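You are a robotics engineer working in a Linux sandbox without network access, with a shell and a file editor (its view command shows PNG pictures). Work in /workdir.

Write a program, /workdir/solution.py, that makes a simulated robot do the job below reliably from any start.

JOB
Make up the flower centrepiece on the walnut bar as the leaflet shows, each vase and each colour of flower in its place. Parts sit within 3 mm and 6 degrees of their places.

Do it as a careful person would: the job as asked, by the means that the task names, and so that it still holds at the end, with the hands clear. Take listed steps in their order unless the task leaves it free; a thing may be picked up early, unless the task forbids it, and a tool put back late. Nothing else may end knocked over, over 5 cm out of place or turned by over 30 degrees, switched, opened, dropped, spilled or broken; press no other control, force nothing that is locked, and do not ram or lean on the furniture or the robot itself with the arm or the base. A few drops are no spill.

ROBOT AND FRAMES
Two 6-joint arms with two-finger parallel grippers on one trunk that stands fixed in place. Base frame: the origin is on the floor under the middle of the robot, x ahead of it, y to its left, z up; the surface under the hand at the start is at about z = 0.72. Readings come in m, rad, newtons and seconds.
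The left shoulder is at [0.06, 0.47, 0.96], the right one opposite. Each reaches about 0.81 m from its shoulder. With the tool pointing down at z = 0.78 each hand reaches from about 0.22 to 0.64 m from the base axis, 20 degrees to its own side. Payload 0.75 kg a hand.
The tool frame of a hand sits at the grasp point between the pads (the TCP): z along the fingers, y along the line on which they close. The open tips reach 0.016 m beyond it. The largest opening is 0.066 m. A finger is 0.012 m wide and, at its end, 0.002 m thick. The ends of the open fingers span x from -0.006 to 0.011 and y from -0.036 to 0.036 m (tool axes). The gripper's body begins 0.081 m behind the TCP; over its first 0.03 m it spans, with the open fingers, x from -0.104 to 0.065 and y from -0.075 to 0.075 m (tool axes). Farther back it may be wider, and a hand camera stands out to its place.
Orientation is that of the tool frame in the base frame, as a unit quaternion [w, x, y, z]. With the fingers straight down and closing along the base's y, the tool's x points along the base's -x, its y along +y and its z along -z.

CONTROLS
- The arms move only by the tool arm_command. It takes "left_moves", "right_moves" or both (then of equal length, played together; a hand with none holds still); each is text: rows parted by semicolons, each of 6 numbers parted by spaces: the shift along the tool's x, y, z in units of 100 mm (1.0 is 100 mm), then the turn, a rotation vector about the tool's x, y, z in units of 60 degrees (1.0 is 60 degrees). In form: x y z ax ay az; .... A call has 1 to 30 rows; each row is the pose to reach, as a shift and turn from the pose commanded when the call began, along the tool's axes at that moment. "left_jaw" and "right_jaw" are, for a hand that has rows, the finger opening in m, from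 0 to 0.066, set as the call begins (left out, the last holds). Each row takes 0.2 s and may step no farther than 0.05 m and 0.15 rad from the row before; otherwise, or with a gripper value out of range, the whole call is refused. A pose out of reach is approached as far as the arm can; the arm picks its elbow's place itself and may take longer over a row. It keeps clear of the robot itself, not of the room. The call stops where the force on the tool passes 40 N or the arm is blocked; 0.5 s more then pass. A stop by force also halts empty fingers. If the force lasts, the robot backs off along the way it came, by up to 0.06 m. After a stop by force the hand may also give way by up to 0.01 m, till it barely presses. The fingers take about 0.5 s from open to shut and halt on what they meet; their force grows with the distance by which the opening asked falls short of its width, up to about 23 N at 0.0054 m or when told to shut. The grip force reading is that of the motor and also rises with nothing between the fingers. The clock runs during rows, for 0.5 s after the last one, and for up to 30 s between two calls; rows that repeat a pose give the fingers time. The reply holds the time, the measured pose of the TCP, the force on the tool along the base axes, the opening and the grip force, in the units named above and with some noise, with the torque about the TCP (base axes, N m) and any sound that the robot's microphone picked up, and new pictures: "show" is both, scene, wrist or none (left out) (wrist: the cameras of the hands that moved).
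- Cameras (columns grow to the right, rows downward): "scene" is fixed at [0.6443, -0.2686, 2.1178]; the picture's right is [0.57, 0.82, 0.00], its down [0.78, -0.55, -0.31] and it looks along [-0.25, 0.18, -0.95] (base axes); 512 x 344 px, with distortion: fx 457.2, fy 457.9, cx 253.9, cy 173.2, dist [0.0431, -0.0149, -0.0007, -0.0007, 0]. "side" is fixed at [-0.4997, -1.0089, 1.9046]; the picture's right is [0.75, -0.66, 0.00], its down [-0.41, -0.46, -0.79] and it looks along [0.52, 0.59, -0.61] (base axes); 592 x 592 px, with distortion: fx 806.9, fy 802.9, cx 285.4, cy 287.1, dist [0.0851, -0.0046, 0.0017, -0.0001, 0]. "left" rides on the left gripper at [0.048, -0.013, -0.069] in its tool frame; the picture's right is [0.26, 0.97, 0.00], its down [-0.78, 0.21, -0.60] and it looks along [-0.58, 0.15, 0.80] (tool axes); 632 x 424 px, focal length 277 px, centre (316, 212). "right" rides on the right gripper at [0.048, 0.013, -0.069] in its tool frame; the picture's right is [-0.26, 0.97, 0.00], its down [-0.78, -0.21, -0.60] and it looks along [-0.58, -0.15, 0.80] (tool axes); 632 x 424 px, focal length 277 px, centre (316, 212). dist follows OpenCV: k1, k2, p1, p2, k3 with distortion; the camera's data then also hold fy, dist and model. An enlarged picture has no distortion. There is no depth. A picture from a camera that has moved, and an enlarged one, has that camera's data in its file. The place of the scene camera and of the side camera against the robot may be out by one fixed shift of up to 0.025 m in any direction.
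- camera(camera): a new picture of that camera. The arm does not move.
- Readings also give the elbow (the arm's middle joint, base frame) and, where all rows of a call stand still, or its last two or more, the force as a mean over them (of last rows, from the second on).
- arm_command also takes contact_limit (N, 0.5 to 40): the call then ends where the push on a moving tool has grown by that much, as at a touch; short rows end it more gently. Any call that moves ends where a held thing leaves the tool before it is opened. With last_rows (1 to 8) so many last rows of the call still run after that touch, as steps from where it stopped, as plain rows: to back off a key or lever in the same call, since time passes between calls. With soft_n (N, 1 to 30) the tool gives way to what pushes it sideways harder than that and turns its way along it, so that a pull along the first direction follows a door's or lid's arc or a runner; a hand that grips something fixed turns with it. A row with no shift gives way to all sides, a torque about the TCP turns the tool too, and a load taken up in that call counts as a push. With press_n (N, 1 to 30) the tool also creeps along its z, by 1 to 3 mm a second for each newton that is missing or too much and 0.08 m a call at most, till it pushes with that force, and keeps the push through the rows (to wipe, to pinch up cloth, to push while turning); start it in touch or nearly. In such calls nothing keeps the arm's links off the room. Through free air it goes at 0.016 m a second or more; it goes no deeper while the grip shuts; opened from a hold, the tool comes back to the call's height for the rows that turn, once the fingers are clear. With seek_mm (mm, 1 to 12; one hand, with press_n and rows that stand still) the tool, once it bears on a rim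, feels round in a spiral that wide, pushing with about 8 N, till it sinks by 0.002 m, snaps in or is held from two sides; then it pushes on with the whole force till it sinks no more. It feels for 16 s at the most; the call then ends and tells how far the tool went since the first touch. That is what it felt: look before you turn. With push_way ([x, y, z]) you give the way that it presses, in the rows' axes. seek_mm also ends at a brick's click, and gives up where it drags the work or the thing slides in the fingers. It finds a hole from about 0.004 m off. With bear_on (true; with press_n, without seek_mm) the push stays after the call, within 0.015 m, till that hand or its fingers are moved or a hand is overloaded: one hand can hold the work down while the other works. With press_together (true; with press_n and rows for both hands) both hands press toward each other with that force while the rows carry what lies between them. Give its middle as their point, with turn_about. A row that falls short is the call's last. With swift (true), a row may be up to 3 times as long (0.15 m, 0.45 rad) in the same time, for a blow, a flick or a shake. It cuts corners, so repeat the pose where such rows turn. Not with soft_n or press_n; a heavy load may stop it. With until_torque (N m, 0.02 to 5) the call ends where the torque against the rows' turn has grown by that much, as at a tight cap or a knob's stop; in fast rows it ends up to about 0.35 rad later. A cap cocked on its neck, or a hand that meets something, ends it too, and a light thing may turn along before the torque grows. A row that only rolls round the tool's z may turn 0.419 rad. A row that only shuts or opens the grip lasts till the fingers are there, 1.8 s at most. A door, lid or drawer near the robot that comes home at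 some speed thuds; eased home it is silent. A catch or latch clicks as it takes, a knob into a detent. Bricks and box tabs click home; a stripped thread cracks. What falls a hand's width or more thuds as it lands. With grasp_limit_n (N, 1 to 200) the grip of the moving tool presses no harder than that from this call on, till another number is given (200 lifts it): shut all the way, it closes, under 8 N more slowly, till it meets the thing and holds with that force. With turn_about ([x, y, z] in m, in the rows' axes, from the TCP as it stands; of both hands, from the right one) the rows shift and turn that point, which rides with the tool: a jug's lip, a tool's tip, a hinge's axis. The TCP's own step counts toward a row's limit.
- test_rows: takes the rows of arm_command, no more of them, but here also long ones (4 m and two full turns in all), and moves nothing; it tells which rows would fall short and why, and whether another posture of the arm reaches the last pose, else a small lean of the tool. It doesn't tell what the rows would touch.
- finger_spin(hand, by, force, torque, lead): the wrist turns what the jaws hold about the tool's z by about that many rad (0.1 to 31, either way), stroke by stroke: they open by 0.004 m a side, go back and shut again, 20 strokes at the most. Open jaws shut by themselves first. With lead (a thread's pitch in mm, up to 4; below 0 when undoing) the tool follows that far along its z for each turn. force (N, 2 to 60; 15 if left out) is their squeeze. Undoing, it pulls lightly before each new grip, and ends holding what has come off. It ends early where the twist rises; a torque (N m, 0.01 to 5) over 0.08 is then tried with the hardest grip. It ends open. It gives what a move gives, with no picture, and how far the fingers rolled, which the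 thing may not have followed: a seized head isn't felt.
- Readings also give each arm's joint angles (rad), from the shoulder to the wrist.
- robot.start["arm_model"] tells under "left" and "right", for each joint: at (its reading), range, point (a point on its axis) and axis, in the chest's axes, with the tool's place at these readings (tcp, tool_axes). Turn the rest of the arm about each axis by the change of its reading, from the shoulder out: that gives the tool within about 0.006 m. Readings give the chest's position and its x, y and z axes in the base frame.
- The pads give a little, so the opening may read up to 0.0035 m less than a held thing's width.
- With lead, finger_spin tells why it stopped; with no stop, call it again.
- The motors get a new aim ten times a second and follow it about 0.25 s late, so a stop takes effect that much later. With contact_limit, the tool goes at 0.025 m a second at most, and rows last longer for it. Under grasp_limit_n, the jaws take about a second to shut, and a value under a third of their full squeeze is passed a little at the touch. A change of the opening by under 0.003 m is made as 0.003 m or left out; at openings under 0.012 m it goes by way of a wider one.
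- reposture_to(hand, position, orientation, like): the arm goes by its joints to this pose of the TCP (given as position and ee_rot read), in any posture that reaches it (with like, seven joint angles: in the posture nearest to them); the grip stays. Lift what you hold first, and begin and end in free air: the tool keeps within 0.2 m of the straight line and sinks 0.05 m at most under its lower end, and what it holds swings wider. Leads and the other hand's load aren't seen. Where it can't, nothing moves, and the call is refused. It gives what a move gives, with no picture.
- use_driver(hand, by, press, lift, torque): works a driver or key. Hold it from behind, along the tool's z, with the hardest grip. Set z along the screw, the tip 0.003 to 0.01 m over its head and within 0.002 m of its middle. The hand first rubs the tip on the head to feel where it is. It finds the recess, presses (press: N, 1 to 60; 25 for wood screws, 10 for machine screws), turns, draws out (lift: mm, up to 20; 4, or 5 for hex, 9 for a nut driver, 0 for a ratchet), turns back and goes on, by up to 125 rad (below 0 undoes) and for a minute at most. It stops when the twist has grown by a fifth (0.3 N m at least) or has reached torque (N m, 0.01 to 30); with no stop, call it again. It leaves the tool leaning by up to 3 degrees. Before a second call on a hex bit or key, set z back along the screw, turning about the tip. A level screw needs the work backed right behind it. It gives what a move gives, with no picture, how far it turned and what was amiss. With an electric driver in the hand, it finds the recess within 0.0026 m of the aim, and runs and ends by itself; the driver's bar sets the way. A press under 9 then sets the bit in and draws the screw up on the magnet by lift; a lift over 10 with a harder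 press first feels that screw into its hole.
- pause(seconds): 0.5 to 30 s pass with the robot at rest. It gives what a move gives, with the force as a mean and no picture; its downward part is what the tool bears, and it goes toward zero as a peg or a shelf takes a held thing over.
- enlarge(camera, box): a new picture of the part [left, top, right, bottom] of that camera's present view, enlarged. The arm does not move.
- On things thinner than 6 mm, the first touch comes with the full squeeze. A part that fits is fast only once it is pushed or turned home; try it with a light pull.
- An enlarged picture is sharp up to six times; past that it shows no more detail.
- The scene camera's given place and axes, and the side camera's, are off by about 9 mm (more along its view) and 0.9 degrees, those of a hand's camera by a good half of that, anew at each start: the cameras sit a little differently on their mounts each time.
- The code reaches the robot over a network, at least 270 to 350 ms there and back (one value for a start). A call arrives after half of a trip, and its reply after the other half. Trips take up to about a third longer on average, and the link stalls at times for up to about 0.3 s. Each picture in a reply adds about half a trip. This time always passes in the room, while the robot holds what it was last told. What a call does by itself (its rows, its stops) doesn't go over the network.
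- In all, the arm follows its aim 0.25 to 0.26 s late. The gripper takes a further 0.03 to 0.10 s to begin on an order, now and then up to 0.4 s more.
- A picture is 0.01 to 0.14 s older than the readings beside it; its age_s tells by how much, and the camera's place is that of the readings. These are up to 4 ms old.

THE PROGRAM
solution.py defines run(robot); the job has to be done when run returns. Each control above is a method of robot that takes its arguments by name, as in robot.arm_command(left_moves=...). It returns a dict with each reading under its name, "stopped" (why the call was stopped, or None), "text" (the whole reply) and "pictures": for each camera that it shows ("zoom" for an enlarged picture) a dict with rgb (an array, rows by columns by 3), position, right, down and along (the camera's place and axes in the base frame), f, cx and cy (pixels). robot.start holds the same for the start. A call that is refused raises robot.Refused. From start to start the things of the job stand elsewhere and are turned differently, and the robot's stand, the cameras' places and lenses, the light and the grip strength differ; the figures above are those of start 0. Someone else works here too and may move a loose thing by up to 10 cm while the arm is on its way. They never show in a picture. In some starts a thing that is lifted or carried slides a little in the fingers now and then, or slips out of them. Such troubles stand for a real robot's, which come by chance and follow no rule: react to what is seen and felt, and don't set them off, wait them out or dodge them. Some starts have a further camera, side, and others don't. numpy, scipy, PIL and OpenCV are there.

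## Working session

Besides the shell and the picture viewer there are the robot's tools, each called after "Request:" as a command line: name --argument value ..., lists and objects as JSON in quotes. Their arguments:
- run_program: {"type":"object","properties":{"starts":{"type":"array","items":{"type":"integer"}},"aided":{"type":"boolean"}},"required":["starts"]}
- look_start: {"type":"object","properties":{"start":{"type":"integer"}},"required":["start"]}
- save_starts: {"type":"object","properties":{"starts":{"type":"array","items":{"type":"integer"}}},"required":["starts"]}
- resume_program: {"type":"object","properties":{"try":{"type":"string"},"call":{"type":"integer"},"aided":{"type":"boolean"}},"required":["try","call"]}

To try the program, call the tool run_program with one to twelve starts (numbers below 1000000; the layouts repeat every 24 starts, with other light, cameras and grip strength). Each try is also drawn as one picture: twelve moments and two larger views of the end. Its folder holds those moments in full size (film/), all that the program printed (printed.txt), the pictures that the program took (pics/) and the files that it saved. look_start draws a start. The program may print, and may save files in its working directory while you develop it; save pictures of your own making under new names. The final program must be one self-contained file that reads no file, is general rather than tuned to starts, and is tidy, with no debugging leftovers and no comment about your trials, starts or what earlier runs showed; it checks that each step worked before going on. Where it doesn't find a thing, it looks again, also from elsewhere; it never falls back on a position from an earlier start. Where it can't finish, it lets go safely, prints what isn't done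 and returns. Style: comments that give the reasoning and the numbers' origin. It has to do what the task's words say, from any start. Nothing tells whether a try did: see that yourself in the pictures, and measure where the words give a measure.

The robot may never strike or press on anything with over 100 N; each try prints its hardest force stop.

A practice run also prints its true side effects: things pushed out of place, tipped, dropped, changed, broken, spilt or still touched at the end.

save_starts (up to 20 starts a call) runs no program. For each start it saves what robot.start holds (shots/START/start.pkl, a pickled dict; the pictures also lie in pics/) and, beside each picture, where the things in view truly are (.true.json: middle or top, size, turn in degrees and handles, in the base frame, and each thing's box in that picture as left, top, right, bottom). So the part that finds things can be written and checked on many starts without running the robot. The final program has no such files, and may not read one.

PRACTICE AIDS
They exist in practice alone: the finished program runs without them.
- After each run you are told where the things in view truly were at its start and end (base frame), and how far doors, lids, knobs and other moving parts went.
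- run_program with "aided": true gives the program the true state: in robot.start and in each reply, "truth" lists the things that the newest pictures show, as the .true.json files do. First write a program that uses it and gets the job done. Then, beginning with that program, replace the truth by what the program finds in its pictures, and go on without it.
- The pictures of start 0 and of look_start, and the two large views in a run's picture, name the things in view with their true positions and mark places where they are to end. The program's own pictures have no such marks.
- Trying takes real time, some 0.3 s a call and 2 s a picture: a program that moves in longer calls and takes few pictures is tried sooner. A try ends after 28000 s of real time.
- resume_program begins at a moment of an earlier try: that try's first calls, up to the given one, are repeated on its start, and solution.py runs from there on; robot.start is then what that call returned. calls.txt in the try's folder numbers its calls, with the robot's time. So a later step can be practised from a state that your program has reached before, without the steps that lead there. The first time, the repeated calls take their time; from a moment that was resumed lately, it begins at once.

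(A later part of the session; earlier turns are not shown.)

Request:
run_program --starts '[98,99,100,101,102,103,104,105,106,107]' --aided true

```text
start 98: the program ran to its end; ended at 3016 s after 1253 calls; force stops 0; side effects: none; picture: runs/032_start98/film.png
truly, at the start (base frame, m): walnut bar middle [0.47, -0.028, 0.735], turned -104.0 degrees; short bud vase middle [0.439, 0.357, 0.757], turned -109.0 degrees; chrysanthemum middle [0.44, -0.341, 0.795], turned -106.0 degrees; tall bud vase middle [0.513, 0.37, 0.772], turned -66.0 degrees; chrysanthemum middle [0.479, -0.412, 0.795], turned -106.0 degrees; short bud vase middle [0.247, 0.331, 0.757], turned -79.0 degrees; chrysanthemum middle [0.385, -0.326, 0.795], turned -106.0 degrees; tall bud vase middle [0.371, 0.284, 0.772], turned -115.0 degrees; chrysanthemum middle [0.369, -0.381, 0.795], turned -106.0 degrees; short bud vase middle [0.382, 0.218, 0.757], turned -65.0 degrees; chrysanthemum middle [0.534, -0.428, 0.795], turned -106.0 degrees; tall bud vase middle [0.507, 0.235, 0.772], turned -60.0 degrees; chrysanthemum middle [0.549, -0.372, 0.795], turned -106.0 degrees; short bud vase middle [0.448, 0.204, 0.757], turned -105.0 degrees; chrysanthemum middle [0.424, -0.397, 0.795], turned -106.0 degrees; candle cup middle [0.322, 0.054, 0.737], turned -76.0 degrees
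truly, at the end (base frame, m): walnut bar middle [0.47, -0.028, 0.735], turned -104.0 degrees; short bud vase middle [0.458, -0.186, 0.769], turned 0.0 degrees; chrysanthemum middle [0.457, -0.182, 0.811], turned 151.0 degrees; tall bud vase middle [0.471, -0.136, 0.784], turned 8.0 degrees; chrysanthemum middle [0.475, -0.135, 0.841], turned -87.0 degrees; short bud vase middle [0.484, -0.085, 0.769], turned -48.0 degrees; chrysanthemum middle [0.481, -0.082, 0.811], turned -50.0 degrees; tall bud vase middle [0.523, 0.067, 0.784], turned -82.0 degrees; chrysanthemum middle [0.526, 0.07, 0.841], turned -130.0 degrees; short bud vase middle [0.536, 0.117, 0.769], turned -170.0 degrees; chrysanthemum middle [0.505, 0.017, 0.811], turned -67.0 degrees; tall bud vase middle [0.497, -0.034, 0.784], turned -23.0 degrees; chrysanthemum middle [0.502, -0.036, 0.841], turned -39.0 degrees; short bud vase middle [0.51, 0.016, 0.769], turned -152.0 degrees; chrysanthemum middle [0.534, 0.121, 0.811], turned -78.0 degrees; candle cup middle [0.419, -0.123, 0.749], turned -130.0 degrees
The centrepiece is made up.

start 99: the program ran to its end; ended at 3235 s after 1403 calls; force stops 0; side effects: none; picture: runs/032_start99/film.png
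truly, at the start (base frame, m): walnut bar middle [0.492, -0.057, 0.735], turned -87.0 degrees; short bud vase middle [0.498, 0.377, 0.757], turned -110.0 degrees; chrysanthemum middle [0.384, -0.323, 0.795], turned -91.0 degrees; tall bud vase middle [0.616, 0.325, 0.772], turned -107.0 degrees; chrysanthemum middle [0.44, -0.382, 0.795], turned -91.0 degrees; short bud vase middle [0.417, 0.343, 0.757], turned -100.0 degrees; chrysanthemum middle [0.327, -0.323, 0.795], turned -91.0 degrees; tall bud vase middle [0.467, 0.263, 0.772], turned -74.0 degrees; chrysanthemum middle [0.326, -0.381, 0.795], turned -91.0 degrees; short bud vase middle [0.547, 0.313, 0.757], turned -89.0 degrees; chrysanthemum middle [0.497, -0.383, 0.795], turned -91.0 degrees; tall bud vase middle [0.525, 0.219, 0.772], turned -83.0 degrees; chrysanthemum middle [0.498, -0.325, 0.795], turned -91.0 degrees; short bud vase middle [0.398, 0.236, 0.757], turned -83.0 degrees; chrysanthemum middle [0.383, -0.381, 0.795], turned -91.0 degrees; candle cup middle [0.383, 0.07, 0.737], turned -83.0 degrees
truly, at the end (base frame, m): walnut bar middle [0.492, -0.057, 0.735], turned -87.0 degrees; short bud vase middle [0.523, -0.108, 0.769], turned 18.0 degrees; chrysanthemum middle [0.523, -0.214, 0.811], turned 148.0 degrees; tall bud vase middle [0.525, -0.16, 0.784], turned 18.0 degrees; chrysanthemum middle [0.53, -0.158, 0.841], turned -72.0 degrees; short bud vase middle [0.513, 0.1, 0.769], turned 163.0 degrees; chrysanthemum middle [0.513, -0.003, 0.811], turned 152.0 degrees; tall bud vase middle [0.515, 0.049, 0.784], turned -47.0 degrees; chrysanthemum middle [0.524, -0.054, 0.841], turned -130.0 degrees; short bud vase middle [0.527, -0.212, 0.769], turned 50.0 degrees; chrysanthemum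 middle [0.518, -0.107, 0.811], turned 178.0 degrees; tall bud vase middle [0.52, -0.055, 0.784], turned -141.0 degrees; chrysanthemum middle [0.519, 0.049, 0.841], turned 6.0 degrees; short bud vase middle [0.518, -0.004, 0.769], turned -12.0 degrees; chrysanthemum middle [0.509, 0.104, 0.811], turned -50.0 degrees; candle cup middle [0.472, -0.161, 0.749], turned -133.0 degrees
The centrepiece is made up.

start 100: the program ran to its end; ended at 2634 s after 1185 calls; force stops 0; side effects: none; picture: runs/032_start100/film.png
truly, at the start (base frame, m): walnut bar middle [0.511, -0.028, 0.735], turned -85.0 degrees; short bud vase middle [0.459, 0.296, 0.757], turned -69.0 degrees; chrysanthemum middle [0.408, -0.334, 0.795], turned -116.0 degrees; tall bud vase middle [0.562, 0.338, 0.772], turned -80.0 degrees; chrysanthemum middle [0.435, -0.411, 0.795], turned -116.0 degrees; short bud vase middle [0.305, 0.362, 0.757], turned -57.0 degrees; chrysanthemum middle [0.357, -0.309, 0.795], turned -116.0 degrees; tall bud vase middle [0.562, 0.231, 0.772], turned -109.0 degrees; chrysanthemum middle [0.332, -0.361, 0.795], turned -116.0 degrees; short bud vase middle [0.511, 0.325, 0.757], turned -108.0 degrees; chrysanthemum middle [0.486, -0.435, 0.795], turned -116.0 degrees; tall bud vase middle [0.399, 0.235, 0.772], turned -76.0 degrees; chrysanthemum middle [0.511, -0.383, 0.795], turned -116.0 degrees; short bud vase middle [0.507, 0.205, 0.757], turned -74.0 degrees; chrysanthemum middle [0.383, -0.386, 0.795], turned -116.0 degrees; candle cup middle [0.297, 0.036, 0.737], turned -111.0 degrees
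truly, at the end (base frame, m): walnut bar middle [0.511, -0.028, 0.735], turned -85.0 degrees; short bud vase middle [0.524, 0.13, 0.769], turned -152.0 degrees; chrysanthemum middle [0.521, 0.133, 0.811], turned 121.0 degrees; tall bud vase middle [0.539, -0.025, 0.784], turned -32.0 degrees; chrysanthemum middle [0.553, -0.13, 0.841], turned -72.0 degrees; short bud vase middle [0.544, -0.078, 0.769], turned 165.0 degrees; chrysanthemum middle [0.53, 0.026, 0.811], turned -37.0 degrees; tall bud vase middle [0.529, 0.078, 0.784], turned -146.0 degrees; chrysanthemum middle [0.531, 0.082, 0.841], turned -60.0 degrees; short bud vase middle [0.535, 0.026, 0.769], turned -32.0 degrees; chrysanthemum middle [0.539, -0.08, 0.811], turned -15.0 degrees; tall bud vase middle [0.548, -0.129, 0.784], turned 145.0 degrees; chrysanthemum middle [0.543, -0.025, 0.841], turned -11.0 degrees; short bud vase middle [0.554, -0.181, 0.769], turned 142.0 degrees; chrysanthemum middle [0.55, -0.184, 0.811], turned -139.0 degrees; candle cup middle [0.477, 0.072, 0.749], turned -30.0 degrees
The centrepiece is made up.

start 101: the program ran to its end; ended at 3053 s after 1343 calls; force stops 0; side effects: none; picture: runs/032_start101/film.png
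truly, at the start (base frame, m): walnut bar middle [0.469, -0.026, 0.735], turned -103.0 degrees; short bud vase middle [0.469, 0.321, 0.757], turned -84.0 degrees; chrysanthemum middle [0.38, -0.306, 0.795], turned -91.0 degrees; tall bud vase middle [0.519, 0.387, 0.772], turned -104.0 degrees; chrysanthemum middle [0.436, -0.365, 0.795], turned -91.0 degrees; short bud vase middle [0.326, 0.376, 0.757], turned -119.0 degrees; chrysanthemum middle [0.323, -0.304, 0.795], turned -91.0 degrees; tall bud vase middle [0.405, 0.281, 0.772], turned -82.0 degrees; chrysanthemum middle [0.322, -0.362, 0.795], turned -91.0 degrees; short bud vase middle [0.578, 0.3, 0.757], turned -115.0 degrees; chrysanthemum middle [0.493, -0.366, 0.795], turned -91.0 degrees; tall bud vase middle [0.573, 0.244, 0.772], turned -94.0 degrees; chrysanthemum middle [0.494, -0.308, 0.795], turned -91.0 degrees; short bud vase middle [0.525, 0.205, 0.757], turned -50.0 degrees; chrysanthemum middle [0.379, -0.364, 0.795], turned -91.0 degrees; candle cup middle [0.322, 0.029, 0.737], turned -66.0 degrees
truly, at the end (base frame, m): walnut bar middle [0.469, -0.026, 0.735], turned -103.0 degrees; short bud vase middle [0.507, 0.019, 0.769], turned 10.0 degrees; chrysanthemum middle [0.529, 0.124, 0.811], turned 121.0 degrees; tall bud vase middle [0.496, -0.032, 0.784], turned -64.0 degrees; chrysanthemum middle [0.524, 0.069, 0.841], turned -34.0 degrees; short bud vase middle [0.461, -0.185, 0.769], turned 122.0 degrees; chrysanthemum middle [0.48, -0.081, 0.811], turned -31.0 degrees; tall bud vase middle [0.52, 0.07, 0.784], turned -135.0 degrees; chrysanthemum middle [0.476, -0.134, 0.841], turned -156.0 degrees; short bud vase middle [0.484, -0.082, 0.769], turned -159.0 degrees; chrysanthemum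 middle [0.503, 0.021, 0.811], turned -71.0 degrees; tall bud vase middle [0.472, -0.134, 0.784], turned 121.0 degrees; chrysanthemum middle [0.501, -0.031, 0.841], turned -32.0 degrees; short bud vase middle [0.532, 0.12, 0.769], turned -55.0 degrees; chrysanthemum middle [0.457, -0.186, 0.811], turned -167.0 degrees; candle cup middle [0.468, 0.08, 0.749], turned -42.0 degrees
The centrepiece is made up.

start 102: the program ran to its end; ended at 2750 s after 1244 calls; force stops 0; side effects: none; picture: runs/032_start102/film.png
truly, at the start (base frame, m): walnut bar middle [0.475, -0.014, 0.735], turned -83.0 degrees; short bud vase middle [0.487, 0.355, 0.757], turned -90.0 degrees; chrysanthemum middle [0.383, -0.305, 0.795], turned -97.0 degrees; tall bud vase middle [0.575, 0.344, 0.772], turned -64.0 degrees; chrysanthemum middle [0.432, -0.369, 0.795], turned -97.0 degrees; short bud vase middle [0.4, 0.356, 0.757], turned -60.0 degrees; chrysanthemum middle [0.326, -0.298, 0.795], turned -97.0 degrees; tall bud vase middle [0.401, 0.264, 0.772], turned -108.0 degrees; chrysanthemum middle [0.319, -0.355, 0.795], turned -97.0 degrees; short bud vase middle [0.512, 0.305, 0.757], turned -65.0 degrees; chrysanthemum middle [0.489, -0.376, 0.795], turned -97.0 degrees; tall bud vase middle [0.51, 0.22, 0.772], turned -58.0 degrees; chrysanthemum middle [0.496, -0.319, 0.795], turned -97.0 degrees; short bud vase middle [0.453, 0.246, 0.757], turned -73.0 degrees; chrysanthemum middle [0.376, -0.362, 0.795], turned -97.0 degrees; candle cup middle [0.298, 0.054, 0.737], turned -104.0 degrees
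truly, at the end (base frame, m): walnut bar middle [0.475, -0.014, 0.735], turned -83.0 degrees; short bud vase middle [0.508, -0.063, 0.769], turned 49.0 degrees; chrysanthemum middle [0.481, 0.148, 0.811], turned 137.0 degrees; tall bud vase middle [0.502, -0.01, 0.784], turned -34.0 degrees; chrysanthemum middle [0.519, -0.114, 0.841], turned -69.0 degrees; short bud vase middle [0.52, -0.166, 0.769], turned 173.0 degrees; chrysanthemum middle [0.492, 0.04, 0.811], turned -22.0 degrees; tall bud vase middle [0.49, 0.093, 0.784], turned -92.0 degrees; chrysanthemum middle [0.494, 0.096, 0.841], turned -123.0 degrees; short bud vase middle [0.484, 0.145, 0.769], turned -88.0 degrees; chrysanthemum middle [0.504, -0.063, 0.811], turned -17.0 degrees; tall bud vase middle [0.514, -0.114, 0.784], turned -175.0 degrees; chrysanthemum middle [0.506, -0.012, 0.841], turned -12.0 degrees; short bud vase middle [0.497, 0.04, 0.769], turned -102.0 degrees; chrysanthemum middle [0.516, -0.169, 0.811], turned -110.0 degrees; candle cup middle [0.462, -0.12, 0.749], turned -159.0 degrees
The centrepiece is made up.

start 103: the program ran to its end; ended at 4363 s after 1557 calls; force stops 0; side effects: none; picture: runs/032_start103/film.png
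truly, at the start (base frame, m): walnut bar middle [0.585, -0.029, 0.735], turned -101.0 degrees; short bud vase middle [0.668, 0.313, 0.757], turned -114.0 degrees; chrysanthemum middle [0.507, -0.327, 0.795], turned -119.0 degrees; tall bud vase middle [0.747, 0.308, 0.772], turned -116.0 degrees; chrysanthemum middle [0.529, -0.405, 0.795], turned -119.0 degrees; short bud vase middle [0.553, 0.38, 0.757], turned -107.0 degrees; chrysanthemum middle [0.457, -0.299, 0.795], turned -119.0 degrees; tall bud vase middle [0.53, 0.272, 0.772], turned -88.0 degrees; chrysanthemum middle [0.429, -0.35, 0.795], turned -119.0 degrees; short bud vase middle [0.634, 0.244, 0.757], turned -94.0 degrees; chrysanthemum middle [0.579, -0.432, 0.795], turned -119.0 degrees; tall bud vase middle [0.632, 0.197, 0.772], turned -113.0 degrees; chrysanthemum middle [0.607, -0.381, 0.795], turned -119.0 degrees; short bud vase middle [0.5, 0.205, 0.757], turned -84.0 degrees; chrysanthemum middle [0.479, -0.378, 0.795], turned -119.0 degrees; candle cup middle [0.426, 0.015, 0.737], turned -84.0 degrees
truly, at the end (base frame, m): walnut bar middle [0.585, -0.029, 0.735], turned -101.0 degrees; short bud vase middle [0.583, -0.187, 0.769], turned -106.0 degrees; chrysanthemum middle [0.578, -0.187, 0.811], turned -79.0 degrees; tall bud vase middle [0.593, -0.136, 0.784], turned 131.0 degrees; chrysanthemum middle [0.638, 0.068, 0.841], turned -65.0 degrees; short bud vase middle [0.623, 0.044, 0.787], turned -176.0 degrees; chrysanthemum middle [0.457, -0.299, 0.795], turned -119.0 degrees; tall bud vase middle [0.633, 0.067, 0.784], turned -38.0 degrees; chrysanthemum middle [0.597, -0.135, 0.841], turned -103.0 degrees; short bud vase middle [0.603, -0.085, 0.769], turned 178.0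 degrees; chrysanthemum middle [0.418, -0.075, 0.732], turned -107.0 degrees; tall bud vase middle [0.613, -0.034, 0.784], turned -166.0 degrees; chrysanthemum middle [0.616, -0.029, 0.841], turned -17.0 degrees; short bud vase middle [0.642, 0.12, 0.769], turned -44.0 degrees; chrysanthemum middle [0.638, 0.124, 0.811], turned -58.0 degrees; candle cup middle [0.541, -0.125, 0.749], turned -119.0 degrees
Given up: no way to bring a short to socket 3
Not done: the short vase at socket 3.
Not done: the white flower at socket 3.
Not done: the white flower at socket 5.

start 104: the program ran to its end; ended at 2766 s after 1196 calls; force stops 0; side effects: none; picture: runs/032_start104/film.png
truly, at the start (base frame, m): walnut bar middle [0.488, -0.03, 0.735], turned -102.0 degrees; short bud vase middle [0.463, 0.37, 0.757], turned -74.0 degrees; chrysanthemum middle [0.43, -0.302, 0.795], turned -86.0 degrees; tall bud vase middle [0.584, 0.334, 0.772], turned -65.0 degrees; chrysanthemum middle [0.491, -0.356, 0.795], turned -86.0 degrees; short bud vase middle [0.447, 0.309, 0.757], turned -80.0 degrees; chrysanthemum middle [0.373, -0.305, 0.795], turned -86.0 degrees; tall bud vase middle [0.379, 0.208, 0.772], turned -127.0 degrees; chrysanthemum middle [0.377, -0.363, 0.795], turned -86.0 degrees; short bud vase middle [0.45, 0.262, 0.757], turned -112.0 degrees; chrysanthemum middle [0.548, -0.353, 0.795], turned -86.0 degrees; tall bud vase middle [0.548, 0.205, 0.772], turned -97.0 degrees; chrysanthemum middle [0.544, -0.295, 0.795], turned -86.0 degrees; short bud vase middle [0.462, 0.203, 0.757], turned -103.0 degrees; chrysanthemum middle [0.434, -0.36, 0.795], turned -86.0 degrees; candle cup middle [0.301, 0.007, 0.737], turned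 -119.0 degrees
truly, at the end (base frame, m): walnut bar middle [0.488, -0.03, 0.735], turned -102.0 degrees; short bud vase middle [0.483, -0.188, 0.769], turned 27.0 degrees; chrysanthemum middle [0.478, -0.187, 0.811], turned 146.0 degrees; tall bud vase middle [0.516, -0.035, 0.784], turned -21.0 degrees; chrysanthemum middle [0.542, 0.065, 0.841], turned -16.0 degrees; short bud vase middle [0.504, -0.087, 0.769], turned -162.0 degrees; chrysanthemum middle [0.5, -0.086, 0.811], turned -34.0 degrees; tall bud vase middle [0.538, 0.066, 0.784], turned -77.0 degrees; chrysanthemum middle [0.497, -0.138, 0.841], turned -158.0 degrees; short bud vase middle [0.527, 0.015, 0.769], turned 165.0 degrees; chrysanthemum middle [0.522, 0.016, 0.811], turned -43.0 degrees; tall bud vase middle [0.493, -0.138, 0.784], turned 74.0 degrees; chrysanthemum middle [0.52, -0.035, 0.841], turned -26.0 degrees; short bud vase middle [0.549, 0.117, 0.769], turned 147.0 degrees; chrysanthemum middle [0.546, 0.12, 0.811], turned -59.0 degrees; candle cup middle [0.44, -0.126, 0.749], turned 148.0 degrees
The centrepiece is made up.

start 105: the program ran to its end; ended at 2916 s after 1279 calls; force stops 0; side effects: none; picture: runs/032_start105/film.png
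truly, at the start (base frame, m): walnut bar middle [0.55, 0.026, 0.735], turned -88.0 degrees; short bud vase middle [0.505, 0.413, 0.757], turned -77.0 degrees; chrysanthemum middle [0.536, -0.291, 0.795], turned -86.0 degrees; tall bud vase middle [0.556, 0.435, 0.772], turned -118.0 degrees; chrysanthemum middle [0.597, -0.345, 0.795], turned -86.0 degrees; short bud vase middle [0.413, 0.326, 0.757], turned -92.0 degrees; chrysanthemum middle [0.479, -0.295, 0.795], turned -86.0 degrees; tall bud vase middle [0.443, 0.24, 0.772], turned -67.0 degrees; chrysanthemum middle [0.483, -0.353, 0.795], turned -86.0 degrees; short bud vase middle [0.563, 0.316, 0.757], turned -97.0 degrees; chrysanthemum middle [0.654, -0.342, 0.795], turned -86.0 degrees; tall bud vase middle [0.612, 0.252, 0.772], turned -106.0 degrees; chrysanthemum middle [0.65, -0.284, 0.795], turned -86.0 degrees; short bud vase middle [0.548, 0.258, 0.757], turned -61.0 degrees; chrysanthemum middle [0.54, -0.349, 0.795], turned -86.0 degrees; candle cup middle [0.415, 0.075, 0.737], turned -92.0 degrees
truly, at the end (base frame, m): walnut bar middle [0.55, 0.026, 0.735], turned -88.0 degrees; short bud vase middle [0.572, 0.183, 0.769], turned -87.0 degrees; chrysanthemum middle [0.581, -0.133, 0.811], turned -53.0 degrees; tall bud vase middle [0.582, -0.077, 0.784], turned -141.0 degrees; chrysanthemum middle [0.579, 0.132, 0.841], turned 19.0 degrees; short bud vase middle [0.576, 0.079, 0.769], turned 32.0 degrees; chrysanthemum middle [0.572, 0.079, 0.811], turned 99.0 degrees; tall bud vase middle [0.578, 0.027, 0.784], turned -123.0 degrees; chrysanthemum middle [0.582, 0.029, 0.841], turned -116.0 degrees; short bud vase middle [0.584, -0.129, 0.769], turned -170.0 degrees; chrysanthemum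 middle [0.575, -0.023, 0.811], turned -61.0 degrees; tall bud vase middle [0.574, 0.131, 0.784], turned -137.0 degrees; chrysanthemum middle [0.586, -0.075, 0.841], turned -38.0 degrees; short bud vase middle [0.58, -0.025, 0.769], turned -90.0 degrees; chrysanthemum middle [0.567, 0.185, 0.811], turned 1.0 degrees; candle cup middle [0.529, -0.079, 0.749], turned -106.0 degrees
The centrepiece is made up.

start 106: the program ran to its end; ended at 2828 s after 1208 calls; force stops 0; side effects: none; picture: runs/032_start106/film.png
truly, at the start (base frame, m): walnut bar middle [0.474, -0.015, 0.735], turned -100.0 degrees; short bud vase middle [0.467, 0.325, 0.757], turned -89.0 degrees; chrysanthemum middle [0.449, -0.331, 0.795], turned -98.0 degrees; tall bud vase middle [0.593, 0.363, 0.772], turned -84.0 degrees; chrysanthemum middle [0.497, -0.397, 0.795], turned -98.0 degrees; short bud vase middle [0.512, 0.232, 0.757], turned -73.0 degrees; chrysanthemum middle [0.392, -0.324, 0.795], turned -98.0 degrees; tall bud vase middle [0.382, 0.282, 0.772], turned -106.0 degrees; chrysanthemum middle [0.384, -0.381, 0.795], turned -98.0 degrees; short bud vase middle [0.551, 0.317, 0.757], turned -117.0 degrees; chrysanthemum middle [0.554, -0.405, 0.795], turned -98.0 degrees; tall bud vase middle [0.438, 0.263, 0.772], turned -110.0 degrees; chrysanthemum middle [0.562, -0.347, 0.795], turned -98.0 degrees; short bud vase middle [0.411, 0.209, 0.757], turned -89.0 degrees; chrysanthemum middle [0.441, -0.389, 0.795], turned -98.0 degrees; candle cup middle [0.272, -0.006, 0.737], turned -69.0 degrees
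truly, at the end (base frame, m): walnut bar middle [0.474, -0.015, 0.735], turned -100.0 degrees; short bud vase middle [0.528, 0.134, 0.769], turned 170.0 degrees; chrysanthemum middle [0.524, 0.136, 0.811], turned 121.0 degrees; tall bud vase middle [0.483, -0.123, 0.784], turned -151.0 degrees; chrysanthemum middle [0.523, 0.081, 0.841], turned -19.0 degrees; short bud vase middle [0.474, -0.174, 0.769], turned -73.0 degrees; chrysanthemum middle [0.488, -0.069, 0.811], turned -38.0 degrees; tall bud vase middle [0.519, 0.083, 0.784], turned -158.0 degrees; chrysanthemum middle [0.487, -0.121, 0.841], turned -154.0 degrees; short bud vase middle [0.492, -0.071, 0.769], turned -68.0 degrees; chrysanthemum middle [0.505, 0.033, 0.811], turned -48.0 degrees; tall bud vase middle [0.501, -0.02, 0.784], turned -47.0 degrees; chrysanthemum middle [0.505, -0.019, 0.841], turned -27.0 degrees; short bud vase middle [0.51, 0.032, 0.769], turned -12.0 degrees; chrysanthemum middle [0.47, -0.172, 0.811], turned -160.0 degrees; candle cup middle [0.466, 0.091, 0.749], turned 34.0 degrees
The centrepiece is made up.

start 107: the program ran to its end; ended at 2901 s after 1281 calls; force stops 0; side effects: none; picture: runs/032_start107/film.png
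truly, at the start (base frame, m): walnut bar middle [0.481, -0.033, 0.735], turned -100.0 degrees; short bud vase middle [0.532, 0.351, 0.757], turned -103.0 degrees; chrysanthemum middle [0.368, -0.295, 0.795], turned -96.0 degrees; tall bud vase middle [0.607, 0.341, 0.772], turned -115.0 degrees; chrysanthemum middle [0.419, -0.358, 0.795], turned -96.0 degrees; short bud vase middle [0.399, 0.383, 0.757], turned -76.0 degrees; chrysanthemum middle [0.312, -0.289, 0.795], turned -96.0 degrees; tall bud vase middle [0.38, 0.252, 0.772], turned -58.0 degrees; chrysanthemum middle [0.306, -0.347, 0.795], turned -96.0 degrees; short bud vase middle [0.511, 0.302, 0.757], turned -56.0 degrees; chrysanthemum middle [0.476, -0.364, 0.795], turned -96.0 degrees; tall bud vase middle [0.497, 0.225, 0.772], turned -54.0 degrees; chrysanthemum middle [0.482, -0.306, 0.795], turned -96.0 degrees; short bud vase middle [0.56, 0.244, 0.757], turned -120.0 degrees; chrysanthemum middle [0.363, -0.353, 0.795], turned -96.0 degrees; candle cup middle [0.299, 0.031, 0.737], turned -114.0 degrees
truly, at the end (base frame, m): walnut bar middle [0.481, -0.033, 0.735], turned -100.0 degrees; short bud vase middle [0.481, -0.192, 0.769], turned -140.0 degrees; chrysanthemum middle [0.534, 0.12, 0.811], turned 120.0 degrees; tall bud vase middle [0.49, -0.14, 0.784], turned -175.0 degrees; chrysanthemum middle [0.531, 0.065, 0.841], turned -30.0 degrees; short bud vase middle [0.499, -0.089, 0.769], turned 93.0 degrees; chrysanthemum middle [0.514, 0.017, 0.811], turned -20.0 degrees; tall bud vase middle [0.527, 0.065, 0.784], turned -18.0 degrees; chrysanthemum middle [0.494, -0.141, 0.841], turned -153.0 degrees; short bud vase middle [0.536, 0.116, 0.769], turned -141.0 degrees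; chrysanthemum middle [0.494, -0.088, 0.811], turned 153.0 degrees; tall bud vase middle [0.509, -0.037, 0.784], turned -119.0 degrees; chrysanthemum middle [0.513, -0.038, 0.841], turned -32.0 degrees; short bud vase middle [0.517, 0.014, 0.769], turned -150.0 degrees; chrysanthemum middle [0.476, -0.192, 0.811], turned -175.0 degrees; candle cup middle [0.437, -0.13, 0.749], turned -168.0 degrees
The centrepiece is made up.
```

```bash
cd /workdir && python3 ex/sum.py 032 900 2>&1 | head -150
```

```text
start100 ta1 ta3 > ta5 sh0 R@300 sh2 > R@379 sh4 > sh6 cu7 cu8 cu9 te7 te8 > te9 fl3 2.6d fl1 2.5d fl5 3.8d H fl0 3.6d fl6 4.2d fl2 3.5d fl4 4.7d R@1084 <reseat 4 ('right', 0.073, 65) 12.0000@1084> 4.9d fl4 4.1d <inspect@1106> (1.2 2 -1 -0.5 0.2 0.9@1130) 3.7d 2.6d 3.5d 3.1d 4.1d 9.8d (5.8 -1.4 1.7 -9.7 1.7 0.7@1170) 4.9d 4.2d 
   TRUTH 16 ch0:5/4 ch1:4/3 ch2:4/4 ch3:4/3 ch4:5/4 ch5:5/4 ch6:4/4 | 2633s sim, 2059 real
start101 ta1 ta3 > ta5 sh0 R@282 sh2 R@333 sh4 > sh6 cu7 cu8 cu9 te7 te8 te9 fl3 2.6d H fl1 2.5d fl5 8.0d (0 -4 0.7 -1.6 7.8 1@886) R@886 <reseat 5 ('right', 0.126, 30) -12.0000@886> 8.2d (-0 -4.2 0.7 -1.5 8.1 0.9@892) fl5 8.0d (1.1 -3.7 0.7 -0.1 8 1@951) R@951 <reseat 5 ('right', 0.126, 30) -8.0000@951> 8.1d (1.1 -3.8 0.6 0 8.1 0.9@957) fl5 2.2d H fl0 3.3d fl6 8.5d (2.9 3.2 0.8 -4.2 -7.4 0.9@1097) R@1097 <reseat 6 ('right', 0.126, 50) 4.0000@1097> 8.6d (2.7 3.4 0.4 -4.2 -7.5 0.9@1103) fl6 2.2d H fl2 4.6d R@1187 <reseat 2 ('left', 0.126, 72) -20.0000@1187> 4.7d fl2 3.0d R@1240 fl4 3.6d <inspect@1263> 3.9d 2.6d 3.5d 3.4d 3.5d 2.4d 1.7d 
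   TRUTH 16 ch0:5/4 ch1:4/3 ch2:6/3 ch3:5/4 ch4:5/3 ch5:3/3 ch6:5/2 | 3052s sim, 2369 real
start102 ta1 ta3 > ta5 sh0 R@294 sh2 > R@372 sh4 > sh6 cu7 cu8 cu9 te7 te8 > te9 fl3 8.3d (0.7 -4.3 0.1 -1.4 8.2 1@795) R@795 <reseat 3 ('right', 0.126, 40) 8.0000@795> 8.3d (0.4 -4.2 0.2 -1.4 8.2 0.9@801) fl3 2.9d fl1 3.4d fl5 3.8d H fl0 3.2d fl6 2.7d R@1101 fl2 2.1d fl4 2.7d <inspect@1162> 3.4d 3.5d 2.1d 3.1d 2.7d 4.3d 2.5d 
   TRUTH 16 ch0:5/3 ch1:5/4 ch2:5/2 ch3:4/3 ch4:5/3 ch5:4/4 ch6:7/3 | 2749s sim, 2152 real
start103 ta1 ta3 R@198 > ta5 R@273 sh0 R@326 sh2 > sh4 > sh6 cu7 cu8 cu9 te7 te8 > te9 fl3 3.3d H fl1 3.1d fl5 2.3d H R@970 fl0 3.8d fl6 4.1d H fl2 8.5d (-4.9 -1.1 -0 8 3 0.9@1099) R@1099 <reseat 2 ('left', 0.073, 65) -24.0000@1099> 8.4d (-4.8 -1 -0 7.9 2.9 1@1105) {stem missed the vase @1141} R@1149 <put aside flower [0.367 0.068 0.748] [ 0.5  -0.86  0.15]@1149> {no way to bring a flower to socket 3 @1154} <hunt flower white@1166> <stray flower [ 0.242 -0.137  0.8  ] [ 0.58 -0.76  0.31] 0.5247@1171> <stray flower [0.366 0.07  0.732] [ 0.48 -0.87  0.15] 0.9588@1176> fl2 <gone flower 2@1261> <gone short 2@1285> {X @1285} <hunt short None@1295> <gone short 2@1319> <stray short [ 0.47  -0.063  0.763] [-0.14 -0.99 -0.03] 0.5043@1324> <stray short [0.631 0.044 0.787] [0. 0. 1.] 0.9712@1328> <mouth 2.0419@1330> <hunt flower white@1330> <gone flower 2@1355> <stray flower [ 0.241 -0.324  0.78 ] [-0.    0

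   TRUTH 16 ch0:7/9 ch1:6/8 ch3:6/8 ch5:5/2 ch6:168/4 ch6:5/5 ch9:132/81 sh1:26/0
start104 ta1 ta3 > ta5 R@256 sh0 sh2 sh4x4@401 > sh6 cu7 cu8 cu9 te7 te8 te9 fl3 3.4d H fl1 3.0d fl5 2.7d H fl0 3.0d fl6 3.4d H fl2 3.5d fl4 3.7d <inspect@1116> 3.1d 3.0d 3.6d 3.6d 3.7d 2.7d 3.4d 
   TRUTH 16 ch0:4/3 ch1:5/3 ch2:4/4 ch3:5/3 ch4:5/4 ch5:3/3 ch6:5/4 | 2765s sim, 2124 real
start105 ta1 ta3 > ta5 sh0 R@294 sh2 > R@371 sh4 > sh6 cu7 cu8 cu9x2@597 te7x2@655 te8x2@706 > te9 fl3 3.0d H fl1 2.7d fl5 2.6d H fl0 3.0d R@1007 fl6 2.2d H {right hand finds no place to look from @1089} fl2 5.3d R@1112 <reseat 2 ('left', 0.126, 80) -4.0000@1112> 5.3d fl2 2.3d R@1161 fl4 3.6d <inspect@1190> 3.1d 2.5d 2.3d 8.0d (1.4 -2.8 0.8 -7.4 3 0.6@1248) 3.0d 3.7d 3.1d 2.7d 
   TRUTH 16 ch0:6/3 ch1:5/3 ch2:4/2 ch3:4/3 ch4:5/4 ch5:5/3 ch6:5/3 | 2915s sim, 2212 real
start106 ta1 ta3 > ta5 sh0 R@304 sh2 R@353 sh4 > sh6 cu7 cu8 cu9 te7 {fingers did not close on the tealight @624} te8x2@674 te9 fl3 2.2d H fl1 2.5d R@862 fl5 2.2d H fl0 3.0d fl6 5.7d (-1.7 -1.5 0 5.6 -1.1 0.9@988) R@988 <reseat 6 ('right', 0.126, 50) 4.0000@988> 5.7d (-1.6 -1 0.1 5.5 -1.3 0.9@994) fl6 1.9d H fl2 2.7d fl4 3.3d <inspect@1127> 3.1d 2.5d 3.2d 2.1d 2.7d 2.6d (-3.2 0.7 0.2 0.2 2.6 0.9@1193) 2.2d 1.8d 
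   TRUTH 16 ch0:5/3 ch1:4/3 ch2:6/3 ch3:4/2 ch4:5/3 ch5:4/2 ch6:5/2 | 2827s sim, 2257 real
start107 ta1 ta3 > ta5 sh0 R@282 > sh2 > {short cannot be made out in the fingers @388} R@396 sh4 > sh6 cu7 cu8 cu9 te7 te8 te9 fl3 3.1d H fl1 2.5d fl5 8.7d (-0.4 4.1 0.6 -1.1 -8.6 0.9@879) R@879 <reseat 5 ('right', 0.126, 30) -8.0000@879> 8.7d (0.4 4.4 0.5 -1.4 -8.6 1@885) fl5 2.3d H fl0 2.6d fl6 5.0d R@1029 <reseat 6 ('right', 0.126, 50) 4.0000@1029> 5.1d fl6 4.5d R@1051 <reseat 6 ('right', 0.126, 50) 4.0000@1051> 4.5d fl6 3.2d fl2 3.1d fl4 5.0d R@1178 <reseat 4 ('right', 0.126, 72) -12.0000@1178> 5.1d fl4 3.6d <inspect@1200> 2.9d 2.5d 2.8d 3.7d 3.6d 2.6d 3.2d 
   TRUTH 16 ch0:5/3 ch1:4/3 ch2:5/3 ch3:4/4 ch4:6/3 ch5:4/3 ch6:6/3 | 2900s sim, 2293 real
start98 ta1 ta3 > ta5 sh0 R@305 sh2 R@351 > R@387 R@397 sh4 > sh6 cu7 cu8 cu9 te7 te8 te9 fl3 4.0d fl1 1.7d fl5 2.3d H fl0 3.3d fl6 8.3d (3.5 -2.4 0.2 -6.6 5.1 0.9@1034) R@1034 <reseat 6 ('right', 0.126, 50) 124.0000@1034> 8.7d (3.1 -3.4 -0.2 -6.4 5.9 0.9@1041) fl6 2.5d H R@1108 fl2 4.0d fl4 1.9d <inspect@1180> 3.4d 1.8d 4.2d 4.3d 2.1d 2.5d 2.6d 
   TRUTH 16 ch0:5/4 ch1:5/2 ch2:5/4 ch3:5/4 ch4:5/2 ch5:3/2 ch6:5/3 | 3015s sim, 2336 real
start99 ta1 ta3 > ta5 sh0 R@309 > sh2 > {short cannot be made out in the fingers @430} R@439 > R@475 sh4 > sh6 cu7 cu8 cu9 te7 te8 > te9 fl3 3.5d fl1 2.6d fl5 2.7d H R@1020 fl0 1.7d fl6 3.8d fl2 2.5d fl4 2.2d <inspect@1170> 8.2d (1.9 -3.5 0.2 -5.3 6.3 0.9@1208) 2.5d 2.3d 8.4d (3.1 -2.4 0.3 -7.2 4.3 1@1228) 8.5d (3.6 -2.4 0.4 -7.5 4 0.9@1236) 2.1d 3.1d 3.8d <reseat 3 ('right', 0.126, 30) 12.0000@1265> 8.4d (3.6 -2.5 0.2 -7.4 3.9 1@1271) fl3 3.1d <reseat 0 ('left', 0.126, 30) -28.0000@1302> 8.2d (2.1 -3.6 0.4 -5.4 6.2 0.9@1308) fl0 4.3d <inspect@1323> 4.2d 2.7d 2.5d 3.0d 2.4d 2.9d 3.9d 
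   TRUTH 16 ch0:5/4 ch1:5/3 ch2:4/3 ch3:4/3 ch4:5/2 ch5:5/3 ch6:6/4 | 3234s sim, 2456 real
```

```bash
cd /workdir; ls runs/032_start103; wc -l src/*.py
```

```text
calls.txt
film
film.png
log.pkl
notes.txt
ov.pkl
pics
printed.txt
snaps.pkl
solution.py
   106 src/a_head.py
   281 src/b_arm.py
   224 src/c_view.py
   117 src/d_things.py
   229 src/e_parts.py
    98 src/f_calib.py
   255 src/g_survey.py
   159 src/h_plan.py
   215 src/i_table.py
   506 src/j_skills.py
   543 src/k_job.py
  2733 total
```

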